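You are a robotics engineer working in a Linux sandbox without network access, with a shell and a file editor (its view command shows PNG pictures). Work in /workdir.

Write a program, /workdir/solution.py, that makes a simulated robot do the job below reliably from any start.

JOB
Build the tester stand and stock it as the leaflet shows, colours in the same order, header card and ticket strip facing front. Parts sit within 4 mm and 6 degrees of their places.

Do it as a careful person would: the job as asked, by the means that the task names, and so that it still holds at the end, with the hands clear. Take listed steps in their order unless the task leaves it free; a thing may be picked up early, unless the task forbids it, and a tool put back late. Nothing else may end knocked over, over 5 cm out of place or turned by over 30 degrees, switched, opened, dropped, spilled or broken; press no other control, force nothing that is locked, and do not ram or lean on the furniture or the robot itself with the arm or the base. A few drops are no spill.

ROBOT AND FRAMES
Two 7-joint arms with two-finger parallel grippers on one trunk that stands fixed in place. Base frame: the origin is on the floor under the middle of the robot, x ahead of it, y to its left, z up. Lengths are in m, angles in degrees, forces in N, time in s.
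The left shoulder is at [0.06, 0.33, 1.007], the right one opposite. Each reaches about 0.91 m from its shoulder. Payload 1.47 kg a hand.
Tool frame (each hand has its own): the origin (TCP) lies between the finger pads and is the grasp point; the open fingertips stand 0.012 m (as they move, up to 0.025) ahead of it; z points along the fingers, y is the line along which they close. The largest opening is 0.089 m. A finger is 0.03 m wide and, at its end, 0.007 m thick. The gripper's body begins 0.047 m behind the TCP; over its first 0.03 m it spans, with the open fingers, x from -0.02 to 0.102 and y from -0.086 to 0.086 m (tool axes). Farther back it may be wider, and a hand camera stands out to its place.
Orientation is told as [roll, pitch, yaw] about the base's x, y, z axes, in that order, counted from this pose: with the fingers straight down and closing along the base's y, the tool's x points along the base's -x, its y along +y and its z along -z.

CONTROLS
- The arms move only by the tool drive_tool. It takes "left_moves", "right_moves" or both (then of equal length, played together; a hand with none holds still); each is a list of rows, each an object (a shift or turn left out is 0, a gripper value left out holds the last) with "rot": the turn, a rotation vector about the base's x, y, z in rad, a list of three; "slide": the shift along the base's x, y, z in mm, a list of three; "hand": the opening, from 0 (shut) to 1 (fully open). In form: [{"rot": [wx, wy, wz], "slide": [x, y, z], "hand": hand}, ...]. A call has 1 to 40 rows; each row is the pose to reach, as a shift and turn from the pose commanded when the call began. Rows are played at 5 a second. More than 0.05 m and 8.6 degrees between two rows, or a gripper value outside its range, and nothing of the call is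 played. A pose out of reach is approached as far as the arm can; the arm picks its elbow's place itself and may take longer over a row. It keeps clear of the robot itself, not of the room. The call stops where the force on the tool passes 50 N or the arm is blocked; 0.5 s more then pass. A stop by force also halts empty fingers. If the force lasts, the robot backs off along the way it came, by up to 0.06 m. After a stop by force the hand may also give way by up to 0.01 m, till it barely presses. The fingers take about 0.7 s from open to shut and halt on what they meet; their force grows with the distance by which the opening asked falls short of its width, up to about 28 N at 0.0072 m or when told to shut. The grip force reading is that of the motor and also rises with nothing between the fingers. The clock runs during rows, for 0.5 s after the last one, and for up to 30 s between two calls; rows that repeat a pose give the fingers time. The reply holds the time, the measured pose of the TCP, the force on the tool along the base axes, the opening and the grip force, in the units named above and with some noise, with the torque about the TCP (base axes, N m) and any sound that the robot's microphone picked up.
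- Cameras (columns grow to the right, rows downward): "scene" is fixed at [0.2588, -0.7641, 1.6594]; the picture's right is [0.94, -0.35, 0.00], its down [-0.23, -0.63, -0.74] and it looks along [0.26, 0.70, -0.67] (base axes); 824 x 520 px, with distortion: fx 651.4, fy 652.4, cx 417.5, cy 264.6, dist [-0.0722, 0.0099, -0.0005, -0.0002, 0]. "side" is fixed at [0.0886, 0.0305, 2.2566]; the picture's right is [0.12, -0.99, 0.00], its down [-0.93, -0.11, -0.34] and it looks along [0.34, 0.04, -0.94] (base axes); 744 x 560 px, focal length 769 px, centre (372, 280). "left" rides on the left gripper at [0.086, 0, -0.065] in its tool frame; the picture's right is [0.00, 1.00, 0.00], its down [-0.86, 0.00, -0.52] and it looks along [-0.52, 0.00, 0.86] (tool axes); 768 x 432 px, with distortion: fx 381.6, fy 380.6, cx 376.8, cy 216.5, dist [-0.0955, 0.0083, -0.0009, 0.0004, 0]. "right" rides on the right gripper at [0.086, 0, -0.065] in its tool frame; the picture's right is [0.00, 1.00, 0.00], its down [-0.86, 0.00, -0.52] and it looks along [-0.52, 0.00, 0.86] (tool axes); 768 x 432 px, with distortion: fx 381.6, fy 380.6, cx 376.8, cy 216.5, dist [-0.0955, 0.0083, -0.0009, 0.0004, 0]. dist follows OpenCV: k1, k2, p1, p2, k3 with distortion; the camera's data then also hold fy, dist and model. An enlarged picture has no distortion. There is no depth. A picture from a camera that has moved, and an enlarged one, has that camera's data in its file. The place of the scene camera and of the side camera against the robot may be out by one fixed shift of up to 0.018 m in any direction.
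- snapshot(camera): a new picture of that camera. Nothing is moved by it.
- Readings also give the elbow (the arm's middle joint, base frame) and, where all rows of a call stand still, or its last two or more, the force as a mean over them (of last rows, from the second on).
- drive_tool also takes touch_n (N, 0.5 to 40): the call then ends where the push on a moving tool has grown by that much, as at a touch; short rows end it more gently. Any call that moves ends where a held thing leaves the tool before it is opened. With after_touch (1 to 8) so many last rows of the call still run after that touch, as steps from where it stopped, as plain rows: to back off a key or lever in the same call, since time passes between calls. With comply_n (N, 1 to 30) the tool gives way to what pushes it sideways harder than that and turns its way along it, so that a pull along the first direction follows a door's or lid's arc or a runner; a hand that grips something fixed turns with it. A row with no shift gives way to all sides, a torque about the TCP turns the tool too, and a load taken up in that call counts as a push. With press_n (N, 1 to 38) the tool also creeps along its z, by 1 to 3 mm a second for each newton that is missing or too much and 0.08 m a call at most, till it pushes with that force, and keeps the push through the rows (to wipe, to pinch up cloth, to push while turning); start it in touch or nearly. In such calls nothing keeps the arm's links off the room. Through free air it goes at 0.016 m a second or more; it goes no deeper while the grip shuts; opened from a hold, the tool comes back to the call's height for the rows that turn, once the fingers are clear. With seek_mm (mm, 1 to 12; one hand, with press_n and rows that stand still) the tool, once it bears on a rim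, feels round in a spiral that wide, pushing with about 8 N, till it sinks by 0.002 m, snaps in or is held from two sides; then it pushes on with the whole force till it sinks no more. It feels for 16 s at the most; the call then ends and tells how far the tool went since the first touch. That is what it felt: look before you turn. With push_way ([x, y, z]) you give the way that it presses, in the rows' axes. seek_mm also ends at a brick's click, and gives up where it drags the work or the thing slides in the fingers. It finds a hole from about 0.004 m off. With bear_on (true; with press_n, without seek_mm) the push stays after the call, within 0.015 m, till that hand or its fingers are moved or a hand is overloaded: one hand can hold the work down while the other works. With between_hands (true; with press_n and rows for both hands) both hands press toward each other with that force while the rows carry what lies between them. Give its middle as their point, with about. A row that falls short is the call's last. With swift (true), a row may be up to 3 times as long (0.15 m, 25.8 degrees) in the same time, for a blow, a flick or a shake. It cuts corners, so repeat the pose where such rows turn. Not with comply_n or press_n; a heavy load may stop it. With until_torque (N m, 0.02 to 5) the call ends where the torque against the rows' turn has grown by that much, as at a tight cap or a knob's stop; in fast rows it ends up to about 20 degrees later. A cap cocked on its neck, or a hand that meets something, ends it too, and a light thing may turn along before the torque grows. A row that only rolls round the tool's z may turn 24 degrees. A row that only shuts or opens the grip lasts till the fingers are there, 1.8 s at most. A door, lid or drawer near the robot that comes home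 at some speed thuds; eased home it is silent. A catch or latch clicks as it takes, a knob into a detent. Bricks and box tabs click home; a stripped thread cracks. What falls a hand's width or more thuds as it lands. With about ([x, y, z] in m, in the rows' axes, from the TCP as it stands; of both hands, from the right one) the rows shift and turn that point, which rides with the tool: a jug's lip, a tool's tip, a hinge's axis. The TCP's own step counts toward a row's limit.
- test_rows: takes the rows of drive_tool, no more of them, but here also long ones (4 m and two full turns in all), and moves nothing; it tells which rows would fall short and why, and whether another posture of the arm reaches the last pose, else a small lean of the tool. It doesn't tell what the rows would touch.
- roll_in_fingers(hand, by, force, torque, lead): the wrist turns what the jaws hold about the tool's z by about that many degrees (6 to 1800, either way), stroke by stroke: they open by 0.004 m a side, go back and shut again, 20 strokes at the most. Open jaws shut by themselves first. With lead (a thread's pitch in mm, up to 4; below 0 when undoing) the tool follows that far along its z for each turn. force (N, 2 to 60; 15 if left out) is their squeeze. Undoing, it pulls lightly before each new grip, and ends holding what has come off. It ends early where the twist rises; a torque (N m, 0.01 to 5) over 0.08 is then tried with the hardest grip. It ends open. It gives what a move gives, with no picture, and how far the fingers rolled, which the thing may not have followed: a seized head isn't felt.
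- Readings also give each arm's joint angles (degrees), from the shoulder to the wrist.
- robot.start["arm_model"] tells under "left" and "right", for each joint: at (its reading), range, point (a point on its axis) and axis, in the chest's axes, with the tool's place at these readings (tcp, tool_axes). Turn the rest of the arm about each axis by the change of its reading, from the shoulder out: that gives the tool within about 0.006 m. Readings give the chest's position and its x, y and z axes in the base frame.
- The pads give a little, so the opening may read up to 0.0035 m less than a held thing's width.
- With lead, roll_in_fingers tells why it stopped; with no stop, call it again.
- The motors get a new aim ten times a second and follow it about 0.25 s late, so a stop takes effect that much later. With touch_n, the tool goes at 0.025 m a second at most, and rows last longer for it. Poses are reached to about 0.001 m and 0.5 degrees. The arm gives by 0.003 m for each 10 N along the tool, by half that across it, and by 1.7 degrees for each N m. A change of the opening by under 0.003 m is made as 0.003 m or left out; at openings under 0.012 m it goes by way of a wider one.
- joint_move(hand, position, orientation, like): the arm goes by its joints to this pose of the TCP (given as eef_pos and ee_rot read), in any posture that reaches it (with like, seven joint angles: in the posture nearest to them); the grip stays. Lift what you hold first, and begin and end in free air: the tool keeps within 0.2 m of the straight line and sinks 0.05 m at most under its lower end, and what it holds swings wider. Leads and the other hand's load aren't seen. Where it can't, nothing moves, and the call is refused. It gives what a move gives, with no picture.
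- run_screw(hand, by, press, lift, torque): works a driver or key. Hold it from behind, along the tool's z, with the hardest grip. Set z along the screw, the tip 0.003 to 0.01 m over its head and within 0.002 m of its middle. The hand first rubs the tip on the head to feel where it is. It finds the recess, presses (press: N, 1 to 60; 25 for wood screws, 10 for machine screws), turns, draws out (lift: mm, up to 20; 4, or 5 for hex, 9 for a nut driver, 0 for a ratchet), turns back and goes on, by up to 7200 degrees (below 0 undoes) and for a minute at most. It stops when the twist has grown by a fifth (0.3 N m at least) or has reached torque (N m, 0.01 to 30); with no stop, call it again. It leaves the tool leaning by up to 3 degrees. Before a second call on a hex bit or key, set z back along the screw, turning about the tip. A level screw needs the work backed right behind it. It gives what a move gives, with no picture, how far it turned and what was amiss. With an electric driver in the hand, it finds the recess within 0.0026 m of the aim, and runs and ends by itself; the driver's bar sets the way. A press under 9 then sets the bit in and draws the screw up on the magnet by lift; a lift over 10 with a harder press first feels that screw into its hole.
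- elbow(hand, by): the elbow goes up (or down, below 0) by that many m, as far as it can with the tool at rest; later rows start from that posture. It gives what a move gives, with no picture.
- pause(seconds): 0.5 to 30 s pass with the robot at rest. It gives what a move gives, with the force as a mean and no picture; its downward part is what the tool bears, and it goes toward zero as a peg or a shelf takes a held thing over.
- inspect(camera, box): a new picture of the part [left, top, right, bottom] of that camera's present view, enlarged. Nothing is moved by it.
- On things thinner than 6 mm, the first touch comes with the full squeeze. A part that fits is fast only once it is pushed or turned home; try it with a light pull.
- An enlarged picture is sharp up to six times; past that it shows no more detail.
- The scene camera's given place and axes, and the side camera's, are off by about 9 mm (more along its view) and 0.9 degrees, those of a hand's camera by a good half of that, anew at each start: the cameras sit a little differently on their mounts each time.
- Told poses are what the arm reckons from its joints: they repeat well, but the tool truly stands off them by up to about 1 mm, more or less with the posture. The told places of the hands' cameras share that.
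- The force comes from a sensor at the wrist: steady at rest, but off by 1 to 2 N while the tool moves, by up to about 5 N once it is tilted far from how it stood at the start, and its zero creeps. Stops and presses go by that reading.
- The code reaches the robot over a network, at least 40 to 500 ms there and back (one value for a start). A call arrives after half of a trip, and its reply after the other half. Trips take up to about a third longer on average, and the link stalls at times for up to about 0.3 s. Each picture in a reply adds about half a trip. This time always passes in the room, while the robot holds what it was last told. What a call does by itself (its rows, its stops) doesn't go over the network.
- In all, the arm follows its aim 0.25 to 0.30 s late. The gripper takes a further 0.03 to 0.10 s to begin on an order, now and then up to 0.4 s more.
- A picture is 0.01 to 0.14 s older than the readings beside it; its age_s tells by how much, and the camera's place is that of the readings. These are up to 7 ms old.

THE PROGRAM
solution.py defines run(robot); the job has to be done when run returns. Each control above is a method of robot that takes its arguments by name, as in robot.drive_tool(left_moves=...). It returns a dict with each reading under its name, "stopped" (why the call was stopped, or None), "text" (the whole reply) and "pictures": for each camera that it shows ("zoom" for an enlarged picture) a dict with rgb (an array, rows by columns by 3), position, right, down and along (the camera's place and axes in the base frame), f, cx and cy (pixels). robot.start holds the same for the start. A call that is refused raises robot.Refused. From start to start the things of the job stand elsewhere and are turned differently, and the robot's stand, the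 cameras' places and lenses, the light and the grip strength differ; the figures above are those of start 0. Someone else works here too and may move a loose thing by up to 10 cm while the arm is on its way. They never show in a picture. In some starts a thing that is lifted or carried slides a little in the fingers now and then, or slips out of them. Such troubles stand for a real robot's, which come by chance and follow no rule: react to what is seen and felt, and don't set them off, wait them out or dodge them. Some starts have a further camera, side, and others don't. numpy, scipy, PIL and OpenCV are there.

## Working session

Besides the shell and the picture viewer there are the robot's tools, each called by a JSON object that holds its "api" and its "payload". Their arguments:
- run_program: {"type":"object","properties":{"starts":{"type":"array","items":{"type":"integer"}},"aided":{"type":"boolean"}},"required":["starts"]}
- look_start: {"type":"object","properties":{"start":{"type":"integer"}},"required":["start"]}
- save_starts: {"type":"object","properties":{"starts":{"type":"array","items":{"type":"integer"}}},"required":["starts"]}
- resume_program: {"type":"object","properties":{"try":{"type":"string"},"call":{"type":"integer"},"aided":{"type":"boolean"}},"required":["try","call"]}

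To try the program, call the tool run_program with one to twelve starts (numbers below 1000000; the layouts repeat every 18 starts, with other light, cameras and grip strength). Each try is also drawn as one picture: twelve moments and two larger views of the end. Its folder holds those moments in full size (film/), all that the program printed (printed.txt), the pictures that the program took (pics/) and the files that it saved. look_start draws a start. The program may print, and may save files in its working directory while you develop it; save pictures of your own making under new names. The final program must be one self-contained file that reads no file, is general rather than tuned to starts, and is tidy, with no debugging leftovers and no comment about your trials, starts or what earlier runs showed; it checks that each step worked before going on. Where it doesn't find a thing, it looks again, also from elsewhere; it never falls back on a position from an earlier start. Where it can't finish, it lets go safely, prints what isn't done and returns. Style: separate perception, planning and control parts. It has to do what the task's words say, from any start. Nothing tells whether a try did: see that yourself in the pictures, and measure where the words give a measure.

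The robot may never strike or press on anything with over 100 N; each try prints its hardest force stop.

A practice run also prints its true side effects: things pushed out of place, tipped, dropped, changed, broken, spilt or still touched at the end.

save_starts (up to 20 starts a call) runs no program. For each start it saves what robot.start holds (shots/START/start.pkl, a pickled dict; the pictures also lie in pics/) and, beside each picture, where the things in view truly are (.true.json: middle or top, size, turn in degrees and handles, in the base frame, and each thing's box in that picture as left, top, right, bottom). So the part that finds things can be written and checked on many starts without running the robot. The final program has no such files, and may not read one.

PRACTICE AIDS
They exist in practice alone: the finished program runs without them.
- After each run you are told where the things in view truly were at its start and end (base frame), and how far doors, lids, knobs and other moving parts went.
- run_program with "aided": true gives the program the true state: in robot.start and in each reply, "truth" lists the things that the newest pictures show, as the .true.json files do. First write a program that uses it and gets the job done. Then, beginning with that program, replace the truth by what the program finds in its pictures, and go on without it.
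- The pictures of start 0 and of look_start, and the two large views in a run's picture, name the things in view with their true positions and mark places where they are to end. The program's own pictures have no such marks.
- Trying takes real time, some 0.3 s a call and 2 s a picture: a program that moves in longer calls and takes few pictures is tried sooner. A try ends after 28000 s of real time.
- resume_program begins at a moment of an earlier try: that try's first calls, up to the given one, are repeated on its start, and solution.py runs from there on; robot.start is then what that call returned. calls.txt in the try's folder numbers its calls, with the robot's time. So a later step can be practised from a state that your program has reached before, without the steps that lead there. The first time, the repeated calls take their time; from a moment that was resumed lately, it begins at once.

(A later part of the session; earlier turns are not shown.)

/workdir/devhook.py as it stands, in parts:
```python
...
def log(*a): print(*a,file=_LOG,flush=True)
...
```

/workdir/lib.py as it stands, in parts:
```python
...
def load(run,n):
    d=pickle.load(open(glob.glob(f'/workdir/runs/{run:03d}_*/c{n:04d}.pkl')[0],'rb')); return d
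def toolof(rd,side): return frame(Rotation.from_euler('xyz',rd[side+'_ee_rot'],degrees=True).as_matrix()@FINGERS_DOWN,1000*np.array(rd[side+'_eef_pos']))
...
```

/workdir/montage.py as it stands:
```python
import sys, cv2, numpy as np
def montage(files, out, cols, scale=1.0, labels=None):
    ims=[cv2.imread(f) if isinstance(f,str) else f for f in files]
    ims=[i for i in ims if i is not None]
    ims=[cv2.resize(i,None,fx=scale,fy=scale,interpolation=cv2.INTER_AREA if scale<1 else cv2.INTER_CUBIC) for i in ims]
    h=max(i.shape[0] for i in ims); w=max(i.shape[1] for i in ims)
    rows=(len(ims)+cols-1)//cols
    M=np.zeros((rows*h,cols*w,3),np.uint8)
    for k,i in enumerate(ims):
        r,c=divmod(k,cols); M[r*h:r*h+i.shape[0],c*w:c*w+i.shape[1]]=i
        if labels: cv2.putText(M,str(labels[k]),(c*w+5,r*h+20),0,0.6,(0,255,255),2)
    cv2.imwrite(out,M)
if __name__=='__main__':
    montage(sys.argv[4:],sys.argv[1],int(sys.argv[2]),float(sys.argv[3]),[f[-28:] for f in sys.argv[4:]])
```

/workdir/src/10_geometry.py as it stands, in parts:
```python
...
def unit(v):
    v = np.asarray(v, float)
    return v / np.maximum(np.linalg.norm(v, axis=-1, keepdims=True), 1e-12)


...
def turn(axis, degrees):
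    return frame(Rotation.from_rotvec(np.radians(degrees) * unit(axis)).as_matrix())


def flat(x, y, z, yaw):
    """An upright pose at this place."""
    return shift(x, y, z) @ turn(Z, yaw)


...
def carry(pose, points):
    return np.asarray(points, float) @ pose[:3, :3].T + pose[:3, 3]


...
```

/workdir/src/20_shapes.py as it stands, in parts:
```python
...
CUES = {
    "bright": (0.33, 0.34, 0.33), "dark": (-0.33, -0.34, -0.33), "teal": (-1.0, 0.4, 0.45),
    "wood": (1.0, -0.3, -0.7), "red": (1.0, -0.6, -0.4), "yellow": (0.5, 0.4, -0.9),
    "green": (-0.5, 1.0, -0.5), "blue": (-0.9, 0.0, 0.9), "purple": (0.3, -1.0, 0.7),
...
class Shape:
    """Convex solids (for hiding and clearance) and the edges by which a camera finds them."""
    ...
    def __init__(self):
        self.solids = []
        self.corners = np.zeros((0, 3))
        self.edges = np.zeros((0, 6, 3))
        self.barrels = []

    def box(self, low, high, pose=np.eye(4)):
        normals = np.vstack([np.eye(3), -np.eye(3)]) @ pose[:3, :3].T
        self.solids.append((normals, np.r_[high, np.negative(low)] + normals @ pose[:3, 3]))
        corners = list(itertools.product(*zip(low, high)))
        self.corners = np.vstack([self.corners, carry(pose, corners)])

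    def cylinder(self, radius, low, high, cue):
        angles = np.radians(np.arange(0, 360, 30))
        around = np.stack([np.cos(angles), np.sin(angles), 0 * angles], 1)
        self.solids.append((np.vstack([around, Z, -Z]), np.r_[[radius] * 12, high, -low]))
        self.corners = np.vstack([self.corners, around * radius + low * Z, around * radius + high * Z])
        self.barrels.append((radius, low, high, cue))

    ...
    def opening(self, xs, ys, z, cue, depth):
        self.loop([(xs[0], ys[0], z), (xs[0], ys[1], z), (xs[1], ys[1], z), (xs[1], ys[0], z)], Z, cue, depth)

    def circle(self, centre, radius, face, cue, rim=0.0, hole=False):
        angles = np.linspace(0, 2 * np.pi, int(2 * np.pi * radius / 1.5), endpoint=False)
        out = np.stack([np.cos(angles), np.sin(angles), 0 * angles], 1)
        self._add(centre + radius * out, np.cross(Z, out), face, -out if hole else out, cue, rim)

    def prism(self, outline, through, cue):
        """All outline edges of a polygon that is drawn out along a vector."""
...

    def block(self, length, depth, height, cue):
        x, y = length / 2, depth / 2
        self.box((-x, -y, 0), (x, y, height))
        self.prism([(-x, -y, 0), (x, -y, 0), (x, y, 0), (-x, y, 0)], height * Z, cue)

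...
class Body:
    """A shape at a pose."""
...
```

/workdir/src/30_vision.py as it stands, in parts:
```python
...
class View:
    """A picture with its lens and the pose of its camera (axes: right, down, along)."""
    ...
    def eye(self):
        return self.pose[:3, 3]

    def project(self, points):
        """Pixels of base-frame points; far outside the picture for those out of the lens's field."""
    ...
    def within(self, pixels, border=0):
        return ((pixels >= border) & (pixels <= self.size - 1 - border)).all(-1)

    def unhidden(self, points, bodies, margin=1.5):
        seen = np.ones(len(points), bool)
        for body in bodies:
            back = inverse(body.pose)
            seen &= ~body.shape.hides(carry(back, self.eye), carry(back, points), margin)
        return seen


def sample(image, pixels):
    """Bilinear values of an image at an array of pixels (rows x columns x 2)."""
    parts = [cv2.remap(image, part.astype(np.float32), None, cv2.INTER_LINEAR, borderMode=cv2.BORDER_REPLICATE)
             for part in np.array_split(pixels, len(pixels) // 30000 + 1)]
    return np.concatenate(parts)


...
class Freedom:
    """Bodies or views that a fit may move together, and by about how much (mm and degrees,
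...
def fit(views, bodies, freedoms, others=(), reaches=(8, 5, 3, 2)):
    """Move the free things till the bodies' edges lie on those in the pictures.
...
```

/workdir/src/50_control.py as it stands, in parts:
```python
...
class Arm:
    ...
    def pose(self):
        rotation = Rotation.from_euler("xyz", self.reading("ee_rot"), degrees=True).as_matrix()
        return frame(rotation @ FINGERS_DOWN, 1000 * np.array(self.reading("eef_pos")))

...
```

{"api": "run_program", "payload": {"starts": [19,21,22,23,24,25,28,31,34,35], "aided": true}}

```text
start 19: the program ran to its end; ended at 64 s after 28 calls; force stops 0; side effects: none; picture: runs/013_start19/film.png
truly, at the start (base frame, m): stand plinth middle [0.61, 0.063, 0.749], turned -76.0 degrees; stand side middle [0.732, 0.418, 0.8], turned -90.0 degrees; stand side middle [0.732, 0.286, 0.8], turned -90.0 degrees; riser block middle [0.54, 0.352, 0.76], turned -90.0 degrees; small-hole shelf middle [0.606, 0.352, 0.763], turned -90.0 degrees; large-hole shelf middle [0.678, 0.352, 0.763], turned -90.0 degrees; header card middle [0.769, 0.352, 0.784], turned -90.0 degrees; ticket strip middle [0.57, -0.219, 0.76], turned -89.0 degrees; red tester bottle middle [0.573, -0.306, 0.787], turned -89.0 degrees; red lip balm middle [0.627, -0.17, 0.78], turned -89.0 degrees; yellow tester bottle middle [0.689, -0.121, 0.789], turned -89.0 degrees; yellow lip balm middle [0.562, -0.383, 0.774], turned 73.0 degrees; green tester bottle middle [0.691, -0.313, 0.789], turned -89.0 degrees; green lip balm middle [0.627, -0.122, 0.78], turned -89.0 degrees; blue tester bottle middle [0.689, -0.169, 0.789], turned -89.0 degrees; blue lip balm middle [0.577, -0.115, 0.778], turned -22.0 degrees
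truly, at the end (base frame, m): stand plinth middle [0.61, 0.063, 0.749], turned -76.0 degrees; stand side middle [0.732, 0.418, 0.8], turned -90.0 degrees; stand side middle [0.732, 0.286, 0.8], turned -90.0 degrees; riser block middle [0.54, 0.352, 0.76], turned -90.0 degrees; small-hole shelf middle [0.606, 0.352, 0.763], turned -90.0 degrees; large-hole shelf middle [0.678, 0.352, 0.763], turned -90.0 degrees; header card middle [0.769, 0.352, 0.784], turned -90.0 degrees; ticket strip middle [0.57, -0.219, 0.76], turned -89.0 degrees; red tester bottle middle [0.573, -0.306, 0.787], turned -89.0 degrees; red lip balm middle [0.627, -0.17, 0.78], turned -89.0 degrees; yellow tester bottle middle [0.689, -0.121, 0.789], turned -89.0 degrees; yellow lip balm middle [0.562, -0.383, 0.774], turned 73.0 degrees; green tester bottle middle [0.691, -0.313, 0.789], turned -89.0 degrees; green lip balm middle [0.627, -0.122, 0.78], turned -89.0 degrees; blue tester bottle middle [0.689, -0.169, 0.789], turned -89.0 degrees; blue lip balm middle [0.577, -0.115, 0.778], turned -22.0 degrees

start 21: the program ran to its end; ended at 73 s after 28 calls; force stops 0; side effects: none; picture: runs/013_start21/film.png
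truly, at the start (base frame, m): stand plinth middle [0.569, 0.09, 0.749], turned 175.0 degrees; stand side middle [0.744, 0.414, 0.8], turned -89.0 degrees; stand side middle [0.746, 0.282, 0.8], turned -89.0 degrees; riser block middle [0.439, 0.319, 0.756], turned 74.0 degrees; small-hole shelf middle [0.619, 0.346, 0.763], turned -89.0 degrees; large-hole shelf middle [0.691, 0.347, 0.763], turned -89.0 degrees; header card middle [0.782, 0.348, 0.784], turned -89.0 degrees; ticket strip middle [0.576, -0.225, 0.76], turned -90.0 degrees; red tester bottle middle [0.696, -0.273, 0.789], turned -90.0 degrees; red lip balm middle [0.634, -0.177, 0.78], turned -90.0 degrees; yellow tester bottle middle [0.696, -0.129, 0.789], turned -90.0 degrees; yellow lip balm middle [0.572, -0.319, 0.778], turned 35.0 degrees; green tester bottle middle [0.696, -0.321, 0.789], turned -90.0 degrees; green lip balm middle [0.593, -0.381, 0.774], turned -50.0 degrees; blue tester bottle middle [0.644, -0.373, 0.783], turned 99.0 degrees; blue lip balm middle [0.595, -0.119, 0.778], turned -155.0 degrees
truly, at the end (base frame, m): stand plinth middle [0.569, 0.09, 0.749], turned 175.0 degrees; stand side middle [0.744, 0.414, 0.8], turned -89.0 degrees; stand side middle [0.746, 0.282, 0.8], turned -89.0 degrees; riser block middle [0.439, 0.319, 0.756], turned 74.0 degrees; small-hole shelf middle [0.619, 0.346, 0.763], turned -89.0 degrees; large-hole shelf middle [0.691, 0.347, 0.763], turned -89.0 degrees; header card middle [0.782, 0.348, 0.784], turned -89.0 degrees; ticket strip middle [0.576, -0.225, 0.76], turned -90.0 degrees; red tester bottle middle [0.696, -0.273, 0.789], turned -90.0 degrees; red lip balm middle [0.634, -0.177, 0.78], turned -90.0 degrees; yellow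 tester bottle middle [0.696, -0.129, 0.789], turned -90.0 degrees; yellow lip balm middle [0.572, -0.319, 0.778], turned 35.0 degrees; green tester bottle middle [0.696, -0.321, 0.789], turned -90.0 degrees; green lip balm middle [0.593, -0.381, 0.774], turned -50.0 degrees; blue tester bottle middle [0.644, -0.373, 0.783], turned 99.0 degrees; blue lip balm middle [0.595, -0.119, 0.778], turned -155.0 degrees

start 22: the program ran to its end; ended at 65 s after 28 calls; force stops 0; side effects: none; picture: runs/013_start22/film.png
truly, at the start (base frame, m): stand plinth middle [0.616, 0.059, 0.749], turned -2.0 degrees; stand side middle [0.732, 0.418, 0.8], turned -90.0 degrees; stand side middle [0.732, 0.286, 0.8], turned -90.0 degrees; riser block middle [0.415, 0.393, 0.756], turned 114.0 degrees; small-hole shelf middle [0.606, 0.352, 0.763], turned -90.0 degrees; large-hole shelf middle [0.678, 0.352, 0.763], turned -90.0 degrees; header card middle [0.769, 0.352, 0.784], turned -90.0 degrees; ticket strip middle [0.576, -0.225, 0.76], turned -90.0 degrees; red tester bottle middle [0.696, -0.273, 0.789], turned -90.0 degrees; red lip balm middle [0.582, -0.13, 0.778], turned -69.0 degrees; yellow tester bottle middle [0.696, -0.129, 0.789], turned -90.0 degrees; yellow lip balm middle [0.561, -0.341, 0.778], turned -46.0 degrees; green tester bottle middle [0.696, -0.321, 0.789], turned -90.0 degrees; green lip balm middle [0.634, -0.129, 0.78], turned -90.0 degrees; blue tester bottle middle [0.696, -0.177, 0.789], turned -90.0 degrees; blue lip balm middle [0.712, -0.385, 0.774], turned 52.0 degrees
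truly, at the end (base frame, m): stand plinth middle [0.616, 0.059, 0.749], turned -2.0 degrees; stand side middle [0.732, 0.418, 0.8], turned -90.0 degrees; stand side middle [0.732, 0.286, 0.8], turned -90.0 degrees; riser block middle [0.415, 0.393, 0.756], turned 114.0 degrees; small-hole shelf middle [0.606, 0.352, 0.763], turned -90.0 degrees; large-hole shelf middle [0.678, 0.352, 0.763], turned -90.0 degrees; header card middle [0.769, 0.352, 0.784], turned -90.0 degrees; ticket strip middle [0.576, -0.225, 0.76], turned -90.0 degrees; red tester bottle middle [0.696, -0.273, 0.789], turned -90.0 degrees; red lip balm middle [0.582, -0.13, 0.778], turned -69.0 degrees; yellow tester bottle middle [0.696, -0.129, 0.789], turned -90.0 degrees; yellow lip balm middle [0.561, -0.341, 0.778], turned -46.0 degrees; green tester bottle middle [0.696, -0.321, 0.789], turned -90.0 degrees; green lip balm middle [0.634, -0.129, 0.78], turned -90.0 degrees; blue tester bottle middle [0.696, -0.177, 0.789], turned -90.0 degrees; blue lip balm middle [0.712, -0.385, 0.774], turned 52.0 degrees

start 23: the program ran to its end; ended at 62 s after 28 calls; force stops 0; side effects: none; picture: runs/013_start23/film.png
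truly, at the start (base frame, m): stand plinth middle [0.692, 0.007, 0.749], turned -165.0 degrees; stand side middle [0.784, 0.36, 0.8], turned -87.0 degrees; stand side middle [0.792, 0.229, 0.8], turned -87.0 degrees; riser block middle [0.596, 0.283, 0.76], turned -87.0 degrees; small-hole shelf middle [0.662, 0.287, 0.763], turned -87.0 degrees; large-hole shelf middle [0.734, 0.291, 0.763], turned -87.0 degrees; header card middle [0.825, 0.297, 0.784], turned -87.0 degrees; ticket strip middle [0.626, -0.275, 0.76], turned -90.0 degrees; red tester bottle middle [0.746, -0.323, 0.789], turned -90.0 degrees; red lip balm middle [0.655, -0.19, 0.778], turned -70.0 degrees; yellow tester bottle middle [0.746, -0.179, 0.789], turned -90.0 degrees; yellow lip balm middle [0.621, -0.373, 0.778], turned 114.0 degrees; green tester bottle middle [0.655, -0.436, 0.783], turned 83.0 degrees; green lip balm middle [0.606, -0.164, 0.778], turned -21.0 degrees; blue tester bottle middle [0.746, -0.227, 0.789], turned -90.0 degrees; blue lip balm middle [0.708, -0.433, 0.774], turned -97.0 degrees
truly, at the end (base frame, m): stand plinth middle [0.692, 0.007, 0.749], turned -165.0 degrees; stand side middle [0.784, 0.36, 0.8], turned -87.0 degrees; stand side middle [0.792, 0.229, 0.8], turned -87.0 degrees; riser block middle [0.596, 0.283, 0.76], turned -87.0 degrees; small-hole shelf middle [0.662, 0.287, 0.763], turned -87.0 degrees; large-hole shelf middle [0.734, 0.291, 0.763], turned -87.0 degrees; header card middle [0.825, 0.297, 0.784], turned -87.0 degrees; ticket strip middle [0.626, -0.275, 0.76], turned -90.0 degrees; red tester bottle middle [0.746, -0.323, 0.789], turned -90.0 degrees; red lip balm middle [0.655, -0.19, 0.778], turned -70.0 degrees; yellow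 tester bottle middle [0.746, -0.179, 0.789], turned -90.0 degrees; yellow lip balm middle [0.621, -0.373, 0.778], turned 114.0 degrees; green tester bottle middle [0.655, -0.436, 0.783], turned 83.0 degrees; green lip balm middle [0.606, -0.164, 0.778], turned -21.0 degrees; blue tester bottle middle [0.746, -0.227, 0.789], turned -90.0 degrees; blue lip balm middle [0.708, -0.433, 0.774], turned -97.0 degrees

start 24: the program ran to its end; ended at 64 s after 28 calls; force stops 0; side effects: none; picture: runs/013_start24/film.png
truly, at the start (base frame, m): stand plinth middle [0.571, 0.157, 0.749], turned -147.0 degrees; stand side middle [0.732, 0.518, 0.8], turned -90.0 degrees; stand side middle [0.732, 0.386, 0.8], turned -90.0 degrees; riser block middle [0.54, 0.452, 0.76], turned -90.0 degrees; small-hole shelf middle [0.606, 0.452, 0.763], turned -90.0 degrees; large-hole shelf middle [0.678, 0.452, 0.763], turned -90.0 degrees; header card middle [0.769, 0.452, 0.784], turned -90.0 degrees; ticket strip middle [0.576, -0.125, 0.76], turned -90.0 degrees; red tester bottle middle [0.696, -0.173, 0.789], turned -90.0 degrees; red lip balm middle [0.561, -0.237, 0.778], turned 7.0 degrees; yellow tester bottle middle [0.696, -0.029, 0.789], turned -90.0 degrees; yellow lip balm middle [0.634, -0.221, 0.78], turned -90.0 degrees; green tester bottle middle [0.696, -0.125, 0.789], turned -141.0 degrees; green lip balm middle [0.634, -0.029, 0.78], turned -90.0 degrees; blue tester bottle middle [0.696, -0.077, 0.789], turned -90.0 degrees; blue lip balm middle [0.66, -0.284, 0.774], turned 162.0 degrees
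truly, at the end (base frame, m): stand plinth middle [0.571, 0.157, 0.749], turned -147.0 degrees; stand side middle [0.732, 0.518, 0.8], turned -90.0 degrees; stand side middle [0.732, 0.386, 0.8], turned -90.0 degrees; riser block middle [0.54, 0.452, 0.76], turned -90.0 degrees; small-hole shelf middle [0.606, 0.452, 0.763], turned -90.0 degrees; large-hole shelf middle [0.678, 0.452, 0.763], turned -90.0 degrees; header card middle [0.769, 0.452, 0.784], turned -90.0 degrees; ticket strip middle [0.576, -0.125, 0.76], turned -90.0 degrees; red tester bottle middle [0.696, -0.173, 0.789], turned -90.0 degrees; red lip balm middle [0.561, -0.237, 0.778], turned 7.0 degrees; yellow tester bottle middle [0.696, -0.029, 0.789], turned -90.0 degrees; yellow lip balm middle [0.634, -0.221, 0.78], turned -90.0 degrees; green tester bottle middle [0.696, -0.125, 0.789], turned -141.0 degrees; green lip balm middle [0.634, -0.029, 0.78], turned -90.0 degrees; blue tester bottle middle [0.696, -0.077, 0.789], turned -90.0 degrees; blue lip balm middle [0.66, -0.284, 0.774], turned 162.0 degrees

start 25: the program ran to its end; ended at 61 s after 28 calls; force stops 0; side effects: none; picture: runs/013_start25/film.png
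truly, at the start (base frame, m): stand plinth middle [0.56, 0.068, 0.749], turned -137.0 degrees; stand side middle [0.736, 0.42, 0.8], turned -91.0 degrees; stand side middle [0.733, 0.288, 0.8], turned -91.0 degrees; riser block middle [0.542, 0.358, 0.76], turned -91.0 degrees; small-hole shelf middle [0.608, 0.356, 0.763], turned -91.0 degrees; large-hole shelf middle [0.68, 0.355, 0.763], turned -91.0 degrees; header card middle [0.772, 0.353, 0.784], turned -91.0 degrees; ticket strip middle [0.576, -0.225, 0.76], turned -90.0 degrees; red tester bottle middle [0.688, -0.391, 0.783], turned 53.0 degrees; red lip balm middle [0.566, -0.12, 0.778], turned -46.0 degrees; yellow tester bottle middle [0.696, -0.129, 0.789], turned -90.0 degrees; yellow lip balm middle [0.618, -0.389, 0.774], turned 123.0 degrees; green tester bottle middle [0.696, -0.321, 0.789], turned -90.0 degrees; green lip balm middle [0.698, -0.269, 0.78], turned 98.0 degrees; blue tester bottle middle [0.696, -0.177, 0.789], turned -90.0 degrees; blue lip balm middle [0.605, -0.246, 0.778], turned -140.0 degrees
truly, at the end (base frame, m): stand plinth middle [0.56, 0.068, 0.749], turned -137.0 degrees; stand side middle [0.736, 0.42, 0.8], turned -91.0 degrees; stand side middle [0.733, 0.288, 0.8], turned -91.0 degrees; riser block middle [0.542, 0.358, 0.76], turned -91.0 degrees; small-hole shelf middle [0.608, 0.356, 0.763], turned -91.0 degrees; large-hole shelf middle [0.68, 0.355, 0.763], turned -91.0 degrees; header card middle [0.772, 0.353, 0.784], turned -91.0 degrees; ticket strip middle [0.576, -0.225, 0.76], turned -90.0 degrees; red tester bottle middle [0.688, -0.391, 0.783], turned 53.0 degrees; red lip balm middle [0.566, -0.12, 0.778], turned -46.0 degrees; yellow tester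 bottle middle [0.696, -0.129, 0.789], turned -90.0 degrees; yellow lip balm middle [0.618, -0.389, 0.774], turned 123.0 degrees; green tester bottle middle [0.696, -0.321, 0.789], turned -90.0 degrees; green lip balm middle [0.698, -0.269, 0.78], turned 98.0 degrees; blue tester bottle middle [0.696, -0.177, 0.789], turned -90.0 degrees; blue lip balm middle [0.605, -0.246, 0.778], turned -140.0 degrees

start 28: the program ran to its end; ended at 62 s after 28 calls; force stops 0; side effects: none; picture: runs/013_start28/film.png
truly, at the start (base frame, m): stand plinth middle [0.609, -0.047, 0.749], turned -34.0 degrees; stand side middle [0.79, 0.311, 0.8], turned -91.0 degrees; stand side middle [0.787, 0.179, 0.8], turned -91.0 degrees; riser block middle [0.596, 0.249, 0.76], turned -91.0 degrees; small-hole shelf middle [0.662, 0.248, 0.763], turned -91.0 degrees; large-hole shelf middle [0.734, 0.246, 0.763], turned -91.0 degrees; header card middle [0.826, 0.244, 0.784], turned -91.0 degrees; ticket strip middle [0.626, -0.325, 0.76], turned -90.0 degrees; red tester bottle middle [0.746, -0.373, 0.789], turned -90.0 degrees; red lip balm middle [0.684, -0.277, 0.78], turned -90.0 degrees; yellow tester bottle middle [0.746, -0.229, 0.789], turned -90.0 degrees; yellow lip balm middle [0.691, -0.47, 0.774], turned 124.0 degrees; green tester bottle middle [0.746, -0.421, 0.789], turned -90.0 degrees; green lip balm middle [0.684, -0.229, 0.78], turned -90.0 degrees; blue tester bottle middle [0.746, -0.277, 0.789], turned -90.0 degrees; blue lip balm middle [0.64, -0.222, 0.778], turned 66.0 degrees
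truly, at the end (base frame, m): stand plinth middle [0.609, -0.047, 0.749], turned -34.0 degrees; stand side middle [0.79, 0.311, 0.8], turned -91.0 degrees; stand side middle [0.787, 0.179, 0.8], turned -91.0 degrees; riser block middle [0.596, 0.249, 0.76], turned -91.0 degrees; small-hole shelf middle [0.662, 0.248, 0.763], turned -91.0 degrees; large-hole shelf middle [0.734, 0.246, 0.763], turned -91.0 degrees; header card middle [0.826, 0.244, 0.784], turned -91.0 degrees; ticket strip middle [0.626, -0.325, 0.76], turned -90.0 degrees; red tester bottle middle [0.746, -0.373, 0.789], turned -90.0 degrees; red lip balm middle [0.684, -0.277, 0.78], turned -90.0 degrees; yellow tester bottle middle [0.746, -0.229, 0.789], turned -90.0 degrees; yellow lip balm middle [0.691, -0.47, 0.774], turned 124.0 degrees; green tester bottle middle [0.746, -0.421, 0.789], turned -90.0 degrees; green lip balm middle [0.684, -0.229, 0.78], turned -90.0 degrees; blue tester bottle middle [0.746, -0.277, 0.789], turned -90.0 degrees; blue lip balm middle [0.64, -0.222, 0.778], turned 66.0 degrees

start 31: the program ran to its end; ended at 59 s after 27 calls; force stops 0; side effects: none; picture: runs/013_start31/film.png
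truly, at the start (base frame, m): stand plinth middle [0.608, 0.168, 0.749], turned -93.0 degrees; stand side middle [0.732, 0.518, 0.8], turned -90.0 degrees; stand side middle [0.732, 0.386, 0.8], turned -90.0 degrees; riser block middle [0.425, 0.46, 0.756], turned -104.0 degrees; small-hole shelf middle [0.606, 0.452, 0.763], turned -90.0 degrees; large-hole shelf middle [0.678, 0.452, 0.763], turned -90.0 degrees; header card middle [0.769, 0.452, 0.784], turned -90.0 degrees; ticket strip middle [0.576, -0.125, 0.76], turned -90.0 degrees; red tester bottle middle [0.696, -0.173, 0.789], turned -90.0 degrees; red lip balm middle [0.634, -0.077, 0.78], turned -90.0 degrees; yellow tester bottle middle [0.696, -0.029, 0.789], turned -90.0 degrees; yellow lip balm middle [0.708, -0.287, 0.774], turned 167.0 degrees; green tester bottle middle [0.696, -0.221, 0.789], turned -90.0 degrees; green lip balm middle [0.634, -0.029, 0.78], turned -90.0 degrees; blue tester bottle middle [0.696, -0.077, 0.789], turned -90.0 degrees; blue lip balm middle [0.625, -0.284, 0.774], turned -132.0 degrees
truly, at the end (base frame, m): stand plinth middle [0.608, 0.168, 0.749], turned -93.0 degrees; stand side middle [0.732, 0.518, 0.8], turned -90.0 degrees; stand side middle [0.732, 0.386, 0.8], turned -90.0 degrees; riser block middle [0.425, 0.46, 0.756], turned -104.0 degrees; small-hole shelf middle [0.606, 0.452, 0.763], turned -90.0 degrees; large-hole shelf middle [0.678, 0.452, 0.763], turned -90.0 degrees; header card middle [0.769, 0.452, 0.784], turned -90.0 degrees; ticket strip middle [0.576, -0.125, 0.76], turned -90.0 degrees; red tester bottle middle [0.696, -0.173, 0.789], turned -90.0 degrees; red lip balm middle [0.634, -0.077, 0.78], turned -90.0 degrees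; yellow tester bottle middle [0.696, -0.029, 0.789], turned -90.0 degrees; yellow lip balm middle [0.708, -0.287, 0.774], turned 167.0 degrees; green tester bottle middle [0.696, -0.221, 0.789], turned -90.0 degrees; green lip balm middle [0.634, -0.029, 0.78], turned -90.0 degrees; blue tester bottle middle [0.696, -0.077, 0.789], turned -90.0 degrees; blue lip balm middle [0.625, -0.284, 0.774], turned -132.0 degrees

start 34: the program ran to its end; ended at 64 s after 28 calls; force stops 0; side effects: none; picture: runs/013_start34/film.png
truly, at the start (base frame, m): stand plinth middle [0.635, 0.071, 0.749], turned 8.0 degrees; stand side middle [0.736, 0.45, 0.8], turned -91.0 degrees; stand side middle [0.733, 0.318, 0.8], turned -91.0 degrees; riser block middle [0.413, 0.465, 0.756], turned 83.0 degrees; small-hole shelf middle [0.609, 0.386, 0.763], turned -91.0 degrees; large-hole shelf middle [0.681, 0.385, 0.763], turned -91.0 degrees; header card middle [0.772, 0.383, 0.784], turned -91.0 degrees; ticket strip middle [0.576, -0.175, 0.76], turned -90.0 degrees; red tester bottle middle [0.722, -0.333, 0.783], turned -71.0 degrees; red lip balm middle [0.584, -0.333, 0.774], turned 140.0 degrees; yellow tester bottle middle [0.696, -0.079, 0.789], turned -90.0 degrees; yellow lip balm middle [0.599, -0.089, 0.778], turned 163.0 degrees; green tester bottle middle [0.696, -0.271, 0.789], turned -90.0 degrees; green lip balm middle [0.634, -0.079, 0.78], turned -90.0 degrees; blue tester bottle middle [0.647, -0.339, 0.783], turned -66.0 degrees; blue lip balm middle [0.561, -0.065, 0.778], turned 16.0 degrees
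truly, at the end (base frame, m): stand plinth middle [0.635, 0.071, 0.749], turned 8.0 degrees; stand side middle [0.736, 0.45, 0.8], turned -91.0 degrees; stand side middle [0.733, 0.318, 0.8], turned -91.0 degrees; riser block middle [0.413, 0.465, 0.756], turned 83.0 degrees; small-hole shelf middle [0.609, 0.386, 0.763], turned -91.0 degrees; large-hole shelf middle [0.681, 0.385, 0.763], turned -91.0 degrees; header card middle [0.772, 0.383, 0.784], turned -91.0 degrees; ticket strip middle [0.576, -0.175, 0.76], turned -90.0 degrees; red tester bottle middle [0.722, -0.333, 0.783], turned -71.0 degrees; red lip balm middle [0.584, -0.333, 0.774], turned 140.0 degrees; yellow tester bottle middle [0.696, -0.079, 0.789], turned -90.0 degrees; yellow lip balm middle [0.599, -0.089, 0.778], turned 163.0 degrees; green tester bottle middle [0.696, -0.271, 0.789], turned -90.0 degrees; green lip balm middle [0.634, -0.079, 0.78], turned -90.0 degrees; blue tester bottle middle [0.647, -0.339, 0.783], turned -66.0 degrees; blue lip balm middle [0.561, -0.065, 0.778], turned 16.0 degrees

start 35: the program ran to its end; ended at 64 s after 28 calls; force stops 0; side effects: none; picture: runs/013_start35/film.png
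truly, at the start (base frame, m): stand plinth middle [0.618, -0.024, 0.749], turned -156.0 degrees; stand side middle [0.782, 0.318, 0.8], turned -90.0 degrees; stand side middle [0.782, 0.186, 0.8], turned -90.0 degrees; riser block middle [0.59, 0.252, 0.76], turned -90.0 degrees; small-hole shelf middle [0.656, 0.252, 0.763], turned -90.0 degrees; large-hole shelf middle [0.728, 0.252, 0.763], turned -90.0 degrees; header card middle [0.819, 0.252, 0.784], turned -90.0 degrees; ticket strip middle [0.626, -0.325, 0.76], turned -90.0 degrees; red tester bottle middle [0.746, -0.373, 0.789], turned -90.0 degrees; red lip balm middle [0.684, -0.277, 0.78], turned -90.0 degrees; yellow tester bottle middle [0.746, -0.229, 0.789], turned -90.0 degrees; yellow lip balm middle [0.672, -0.465, 0.774], turned 53.0 degrees; green tester bottle middle [0.735, -0.485, 0.783], turned -94.0 degrees; green lip balm middle [0.684, -0.229, 0.78], turned -90.0 degrees; blue tester bottle middle [0.746, -0.277, 0.789], turned -90.0 degrees; blue lip balm middle [0.637, -0.237, 0.778], turned -65.0 degrees
truly, at the end (base frame, m): stand plinth middle [0.618, -0.024, 0.749], turned -156.0 degrees; stand side middle [0.782, 0.318, 0.8], turned -90.0 degrees; stand side middle [0.782, 0.186, 0.8], turned -90.0 degrees; riser block middle [0.59, 0.252, 0.76], turned -90.0 degrees; small-hole shelf middle [0.656, 0.252, 0.763], turned -90.0 degrees; large-hole shelf middle [0.728, 0.252, 0.763], turned -90.0 degrees; header card middle [0.819, 0.252, 0.784], turned -90.0 degrees; ticket strip middle [0.626, -0.325, 0.76], turned -90.0 degrees; red tester bottle middle [0.746, -0.373, 0.789], turned -90.0 degrees; red lip balm middle [0.684, -0.277, 0.78], turned -90.0 degrees; yellow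 tester bottle middle [0.746, -0.229, 0.789], turned -90.0 degrees; yellow lip balm middle [0.672, -0.465, 0.774], turned 53.0 degrees; green tester bottle middle [0.735, -0.485, 0.783], turned -94.0 degrees; green lip balm middle [0.684, -0.229, 0.78], turned -90.0 degrees; blue tester bottle middle [0.746, -0.277, 0.789], turned -90.0 degrees; blue lip balm middle [0.637, -0.237, 0.778], turned -65.0 degrees
```

```bash
cd /workdir; grep -h '!!' runs/013*/log.txt; cat runs/013_start23/log.txt; python3 montage.py view/m1.png 3 0.62 $(ls runs/013_start23/pics/*.png | grep -v 000_) $(ls runs/013_start25/pics/*.png | grep -v 000_ | head -2)
```

```text
look 3 right [ 520. -380. 1080.] [-18.2, -29.7, 10.2, 142.6, 21.3, 28.3, -23.0] wind 10
look 6 left [ 520.  380. 1080.] [-8.9, -29.3, 1.6, 142.7, 12.0, 27.4, -16.1] wind -10
look 8 left [ 520.  130. 1080.] [-18.4, -26.8, 42.3, 133.6, 2.1, 30.0, 24.9] wind 33
look 10 left [669.93  51.14 983.98] [3.4, 47.0, 44.7, 56.7, -36.0, 84.0, 130.4] wind 117
look 13 left [664.24 -11.67 986.77] [-3.8, 57.3, 70.6, 57.8, -52.2, 82.2, -41.0] wind -62
look 15 left [664.88  -6.79 968.16] [-1.0, 58.5, 71.2, 59.0, -63.5, 86.3, -116.5] wind -138
look 19 right [ 520. -130. 1080.] [-26.6, -30.7, 49.3, 133.6, 12.5, 30.3, 17.4] wind -33
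look 21 right [664.72 -40.4  982.8 ] [-123.1, -51.1, 120.5, 59.7, 39.4, 82.6, 99.4] wind -118
look 24 right [664.49  25.19 986.83] [-135.1, -44.6, 149.9, 56.3, 26.5, 74.5, -71.2] wind 61
look 26 right [664.92  20.71 968.18] [-131.6, -44.9, 150.5, 59.1, 15.1, 70.9, -145.4] wind 137
```

View /workdir/view/m1.png

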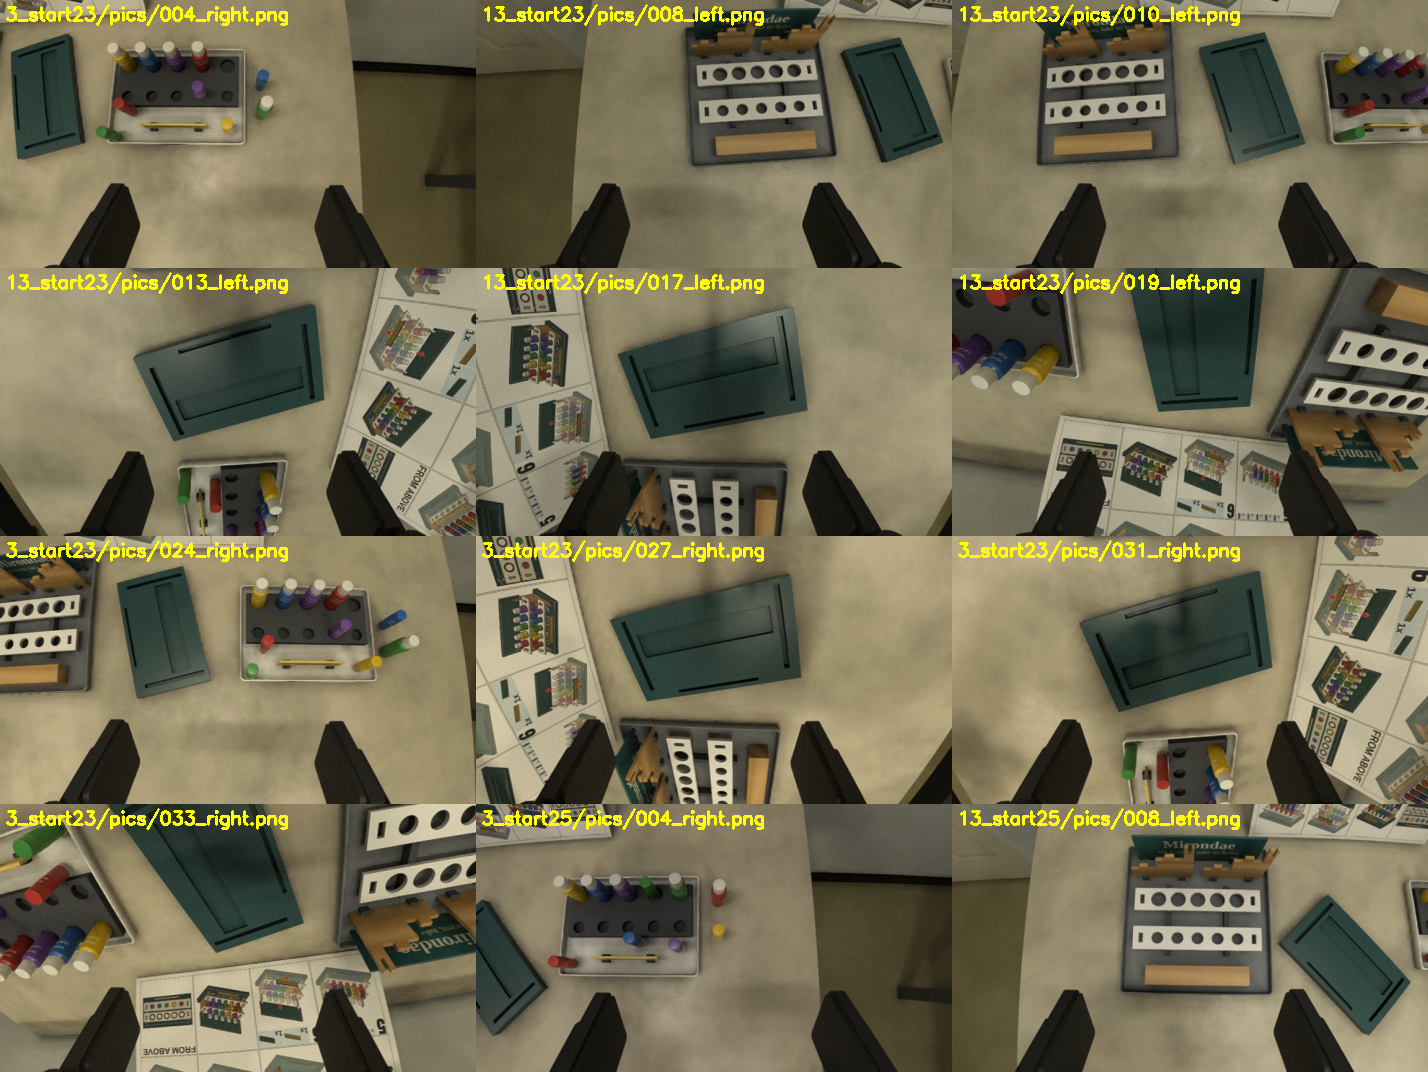

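```bash
cd /workdir && python3 - <<'E'
s=open('src/20_shapes.py').read()
s=s.replace('''    "bright": (0.33, 0.34, 0.33), "dark": (-0.33, -0.34, -0.33), "teal": (-1.0, 0.4, 0.45),
    "wood": (1.0, -0.3, -0.7), "red"''','''    "white": (0.33, 0.34, 0.33), "dark": (-0.33, -0.34, -0.33), "teal": (-1.0, 0.4, 0.45),
    "gold": (0.5, 0.4, -0.9), "wood": (1.0, -0.3, -0.7), "red"''')
s=s.replace('''        self.barrels = []

''','''        self.barrels = []
        self.skin = {}

''')
s=s.replace('''    def block(self, length, depth, height, cue):''','''    def paint(self, colour, points, normal):
        """Surface points, with their normals, that show this colour."""
        patch = np.stack(np.broadcast_arrays(np.reshape(points, (-1, 3)), normal), 1).astype(float)
        self.skin[colour] = np.concatenate([self.skin.get(colour, np.zeros((0, 2, 3))), patch])

    def paint_box(self, colour, low, high, pitch):
        spots = [np.linspace(a, b, 2 * max(1, round((b - a) / pitch)) + 1)[1::2] for a, b in zip(low, high)]
        for axis, (level, sign) in itertools.product(range(3), ((low, -1), (high, 1))):
            if np.delete(np.subtract(high, low), axis).min() > 8:
                grid = spots[:axis] + [[level[axis]]] + spots[axis + 1:]
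                self.paint(colour, list(itertools.product(*grid)), sign * np.eye(3)[axis])

    def block(self, length, depth, height, cue):''')
open('src/20_shapes.py','w').write(s)
E
cat > src/25_parts.py <<'E'
# Part frames: x along the stand (to the right as seen from its front), y to the back, z up from the foot.
COLOURS = ("red", "yellow", "green", "blue", "purple")
HOLES = np.arange(-2, 3) * 36.0
SIDE_X = 102.0
SIDE_OUTLINE = [(-56, 0), (56, 0), (56, 112), (51.4, 112), (51.4, 92), (46.8, 92), (46.8, 112), (40, 112), (40, 72),
                (24, 72), (24, 84), (8, 84), (8, 72), (-8, 72), (-8, 38), (-24, 38), (-24, 50), (-40, 50), (-40, 38),
                (-56, 38)]


def plinth_shape():
    shape = Shape()
    shape.block(240, 140, 18, "teal")
    shape.paint_box("teal", (-120, -70, 0), (120, 70, 18), 35)
    for x in (-SIDE_X, SIDE_X):
        shape.opening((x - 3.6, x + 3.6), (-50.6, 62.6), 18, "white", 12)
    shape.opening((-60.8, 60.8), (-62.7, -57.3), 18, "white", 12)
    shape.opening((-90.8, 90.8), (4.2, 39.8), 18, "white", 6)
    return shape


def block_shape(length, depth, height, colour, pitch):
    shape = Shape()
    shape.block(length, depth, height, colour)
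    shape.paint_box(colour, (-length / 2, -depth / 2, 0), (length / 2, depth / 2, height), pitch)
    return shape


def side_shape():
    shape = Shape()
    shape.prism([(-3, y, z) for y, z in SIDE_OUTLINE], 6 * X, "wood")
    for (front, back), (low, high) in (((-56, 56), (0, 38)), ((-40, -24), (38, 50)), ((-8, 56), (38, 72)),
                                       ((8, 24), (72, 84)), ((40, 56), (72, 112))):
        shape.box((-3, front, low), (3, back, high))
        shape.paint_box("wood", (-3, front, low), (3, back, high), 16)
    return shape


def shelf_shape(hole):
    shape = Shape()
    shape.block(232, 42, 6, "white")
    for z, face in ((6, Z), (0, -Z)):
        rails = [(x, y, z) for x in np.arange(-108, 109, 18) for y in (-17, 17)]
        shape.paint("white", rails + [(x, 0, z) for x in np.arange(-90, 91, 36)], face)
        for x in HOLES:
            shape.circle((x, 0, z), hole / 2, face, "white", 6, hole=True)
    for x in (-SIDE_X, SIDE_X):
        shape.opening((x - 4.05, x + 4.05), (-8.85, 8.85), 6, "white", 6)
    return shape


def header_shape():
    shape = Shape()
    notches = [(x + dx, z) for x in (-SIDE_X, SIDE_X) for dx, z in ((-3.5, 0), (-3.5, 12), (3.5, 12), (3.5, 0))]
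    shape.prism([(x, 2, z) for x, z in [(-116, 0)] + notches + [(116, 0), (116, 80), (-116, 80)]], -4 * Y, "teal")
    shape.box((-116, -2, 0), (116, 2, 80))
    shape.paint_box("teal", (-116, -2, 0), (116, 2, 80), 20)
    return shape


def round_shape(*sections):
    """Cylinders on one another, each given as (radius, low, high, colour)."""
    shape = Shape()
    around = np.array([turn(Z, angle)[:3, 0] for angle in range(0, 360, 45)])
    for radius, low, high, colour in sections:
        shape.cylinder(radius, low, high, colour)
        for z in np.linspace(low, high, 2 * max(1, round((high - low) / 16)) + 1)[1::2]:
            shape.paint(colour, radius * around + z * Z, around)
    for (radius, low, high, colour), face in ((sections[0], -Z), (sections[-1], Z)):
        centre = max(low * face[2], high * face[2]) * face
        shape.circle(centre, radius, face, colour)
        shape.paint(colour, centre + 0.6 * radius * around, face)
    return shape


def bottle_shape(colour):
    return round_shape((13, 0, 64, colour), (10, 66, 86, "white"))


def balm_shape(colour):
    return round_shape((10, 0, 8, "white"), (10, 8, 68, colour))


def gripper_shape(opening):
    shape = Shape()
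    tip = fingertip_reach(opening)
    half = opening / 2
    for sign in (-1, 1):
        side = turn(Z, 90 - 90 * sign)
        shape.box((-15.5, half, tip - 8), (15.5, half + 7, tip), side)
        shape.box((-15.5, half, tip - 41), (15.5, half + 13, tip - 8), side)
        shape.box((-14, min(half + 2, 30), -50), (14, half + 19, tip - 41), side)
        shape.box((-8, half + 10, -90), (8, np.interp(opening, (0, 22, 44, 89), (53, 64, 73, 87)), tip - 54), side)
    shape.box((-26, -54, -160), (26, 54, -47))
    shape.box((-58, -30, -120), (-26, 30, -78))
    shape.box((26, -15, -115), (75, 15, -80))
    shape.box((72, -22, -105), (112, 22, -56))
    return shape


def fingertip_reach(opening):
    return np.interp(opening, (0, 22, 44, 66, 89), (24.5, 25, 23.3, 19.3, 12))


E
cat >> lib.py <<'E'
def rundir(run,start): return f'/workdir/runs/{run:03d}_start{start}'
def views_of(run,start,mount=None):
    out=[]
    for f in sorted(glob.glob(rundir(run,start)+'/c[0-9]*.pkl')):
        out.append(view_from(f,mount))
    return out
def view_from(f,mount=None):
    d=pickle.load(open(f,'rb')); name,pic=next(iter(d['pictures'].items())); rd=d['readings']
    side=min(('left','right'),key=lambda s:np.linalg.norm(np.array(rd[s+'_eef_pos'])-pic['position']))
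    v=View(pic,(d['mount'][side] if mount is None else mount[side])); v.side=side; v.data=d; v.tool=toolof(rd,side); v.n=int(f[-8:-4])
    v.blockers=[Body(s+' hand',gripper_shape(1000*rd[s+'_width']),toolof(rd,s)) for s in('left','right')]
    for b in v.blockers:
        if b.name==side+' hand': b.shape.solids=b.shape.solids[:8]
    return v
def true_bodies(start):
    import json
    T={}
    for f in glob.glob(f'/workdir/shots/{start%18}/pics/*.true.json'):
        for t in json.load(open(f))['things']: T[(t['name'],round(t['centre'][1],2))]=t
    out=[]
    for (n,_),t in T.items():
        c=1000*np.array(t['centre']); pose=flat(c[0],c[1],1000*t['foot_top_z'][0],t['yaw'])
        if 'plinth' in n: b=Body('plinth',plinth_shape(),pose)
        elif 'side' in n: b=Body('side%d'%len(out),side_shape(),pose@turn(Z,-90))
        elif 'riser' in n: b=Body('riser',block_shape(180,34,33,'wood',20),pose)
        elif 'small' in n: b=Body('low shelf',shelf_shape(21.7),pose)
        elif 'large' in n: b=Body('high shelf',shelf_shape(28),pose)
        elif 'header' in n: b=Body('header',header_shape(),pose)
        elif 'strip' in n: b=Body('strip',block_shape(120,4,32,'gold',12),pose)
        elif 'bottle' in n: b=Body(n.split()[0]+' bottle',bottle_shape(n.split()[0]),pose)
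        else: b=Body(n.split()[0]+' balm',balm_shape(n.split()[0]),pose)
        out.append(b)
    return out
E
cat > t5.py <<'E'
from lib import *
import collections
S=collections.defaultdict(list)
for st in [19,21,22,23,24,25,28,31,34,35]:
    V=views_of(13,st); B=true_bodies(st); pl=[b for b in B if b.name=='plinth'][0]
    for side in('left','right'):
        vs=[v for v in V if v.side==side]
        r=fit(vs,[pl],[Freedom(vs,6,1)],reaches=(24,16,10,6,4,2))
        px=np.concatenate([v.rgb[::4,::4].reshape(-1,3) for v in vs[:2]]); l=px.sum(1)
        med=np.median(px[l>np.median(l)],0); top=np.median(px[l>np.percentile(l,99.3)],0)
        print(st,side,r,'med',med,'top',top,np.log(top/top[1])[[0,2]]-np.log(med/med[1])[[0,2]],[int(np.median(v.rgb)) for v in vs])
        for v in vs:
            for b in B:
                for col,sk in b.shape.skin.items():
                    P=carry(b.pose,sk[:,0]); N=sk[:,1]@b.pose[:3,:3].T; f=(unit(v.eye-P)*N).sum(1)>0.4
                    uv=v.project(P); f&=v.within(uv,3); f[f]=v.unhidden(P[f],[o for o in B if o is not b]+v.blockers,4)
                    if f.any():
                        c=sample(v.rgb,uv[f][None])[0]
                        S[b.name.rstrip('0123456789')+':'+col].append(c/med)
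            S['bg'].append(v.rgb[::12,::12].reshape(-1,3)/med)
pickle.dump({k:np.concatenate(x) for k,x in S.items()},open('cols.pkl','wb'))
E
python3 t5.py
```

```text
19 left {'plinth': (0.7810045227326827, 4201)} med [158. 143. 112.] top [213. 201. 177.] [-0.04  0.12] [105, 116, 122, 124, 86]
19 right {'plinth': (0.7755376344086021, 3720)} med [151. 135. 105.] top [207. 193. 168.] [-0.04  0.11] [99, 107, 103, 127, 80]
21 left {'plinth': (0.6260733801717409, 3843)} med [137. 135. 110.] top [185. 189. 174.] [-0.04  0.12] [99, 107, 122, 111, 96]
21 right {'plinth': (0.6065959952885748, 3396)} med [133. 129. 104.] top [175. 174. 158.] [-0.02  0.12] [99, 100, 110, 103, 82]
22 left {'plinth': (0.8431372549019608, 4080)} med [173. 169. 139.] top [242. 245. 226.] [-0.04  0.11] [130, 136, 135, 135, 105]
22 right {'plinth': (0.5849208478669171, 3727)} med [173. 165. 133.] top [238. 234. 210.] [-0.03  0.11] [108, 137, 137, 152, 96]
23 left {'plinth': (0.6562268803945746, 4055)} med [134. 125.  97.] top [177. 172. 151.] [-0.04  0.12] [87, 104, 117, 112, 86]
23 right {'plinth': (0.6896224174780338, 4211)} med [157. 144. 110.] top [209. 199. 170.] [-0.04  0.11] [100, 120, 118, 120, 95]
24 left {'plinth': (0.8064429530201342, 3725)} med [158. 150. 118.] top [213.  210.  185.5] [-0.04  0.12] [109, 125, 111, 118, 100]
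24 right {'plinth': (0.5925494761350407, 3436)} med [159. 147. 114.] top [220. 207. 177.] [-0.02  0.1 ] [108, 107, 135, 135, 102]
25 left {'plinth': (0.8913153885220925, 3938)} med [149. 139. 110.] top [202. 197. 176.] [-0.04  0.12] [105, 110, 119, 126, 99]
25 right {'plinth': (0.7585737615677736, 3674)} med [136. 126. 101.] top [179. 172. 155.] [-0.04  0.12] [93, 103, 106, 112, 81]
28 left {'plinth': (0.8548469387755102, 3920)} med [174. 161. 133.] top [225. 216. 198.] [-0.04  0.1 ] [109, 137, 131, 125, 106]
28 right {'plinth': (0.6267623686234299, 3901)} med [175. 163. 133.] top [228. 219. 198.] [-0.03  0.1 ] [126, 141, 126, 123, 107]
31 left {'plinth': (0.8484551250613046, 4078)} med [167. 156. 120.] top [224.5 217.5 188. ] [-0.04  0.12] [111, 124, 125, 110, 87]
31 right {'plinth': (0.7933673469387755, 3528)} med [153. 143. 114.] top [201. 190. 168.] [-0.01  0.1 ] [95, 112, 119, 129, 86]
34 left {'plinth': (0.8553078041686863, 4126)} med [168. 158. 128.] top [236. 231. 209.] [-0.04  0.11] [125, 124, 146, 129, 103]
34 right {'plinth': (0.6261558784676354, 3785)} med [141. 140. 115.] top [194.5 200.  181.5] [-0.04  0.1 ] [86, 112, 107, 128, 98]
35 left {'plinth': (0.5468594217347956, 4012)} med [155. 135. 101.] top [207. 189. 161.] [-0.05  0.13] [94, 107, 101, 104, 82]
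35 right {'plinth': (0.634529673938541, 4263)} med [163. 146. 112.] top [222. 205. 172.] [-0.03  0.09] [117, 105, 106, 107, 88]
```

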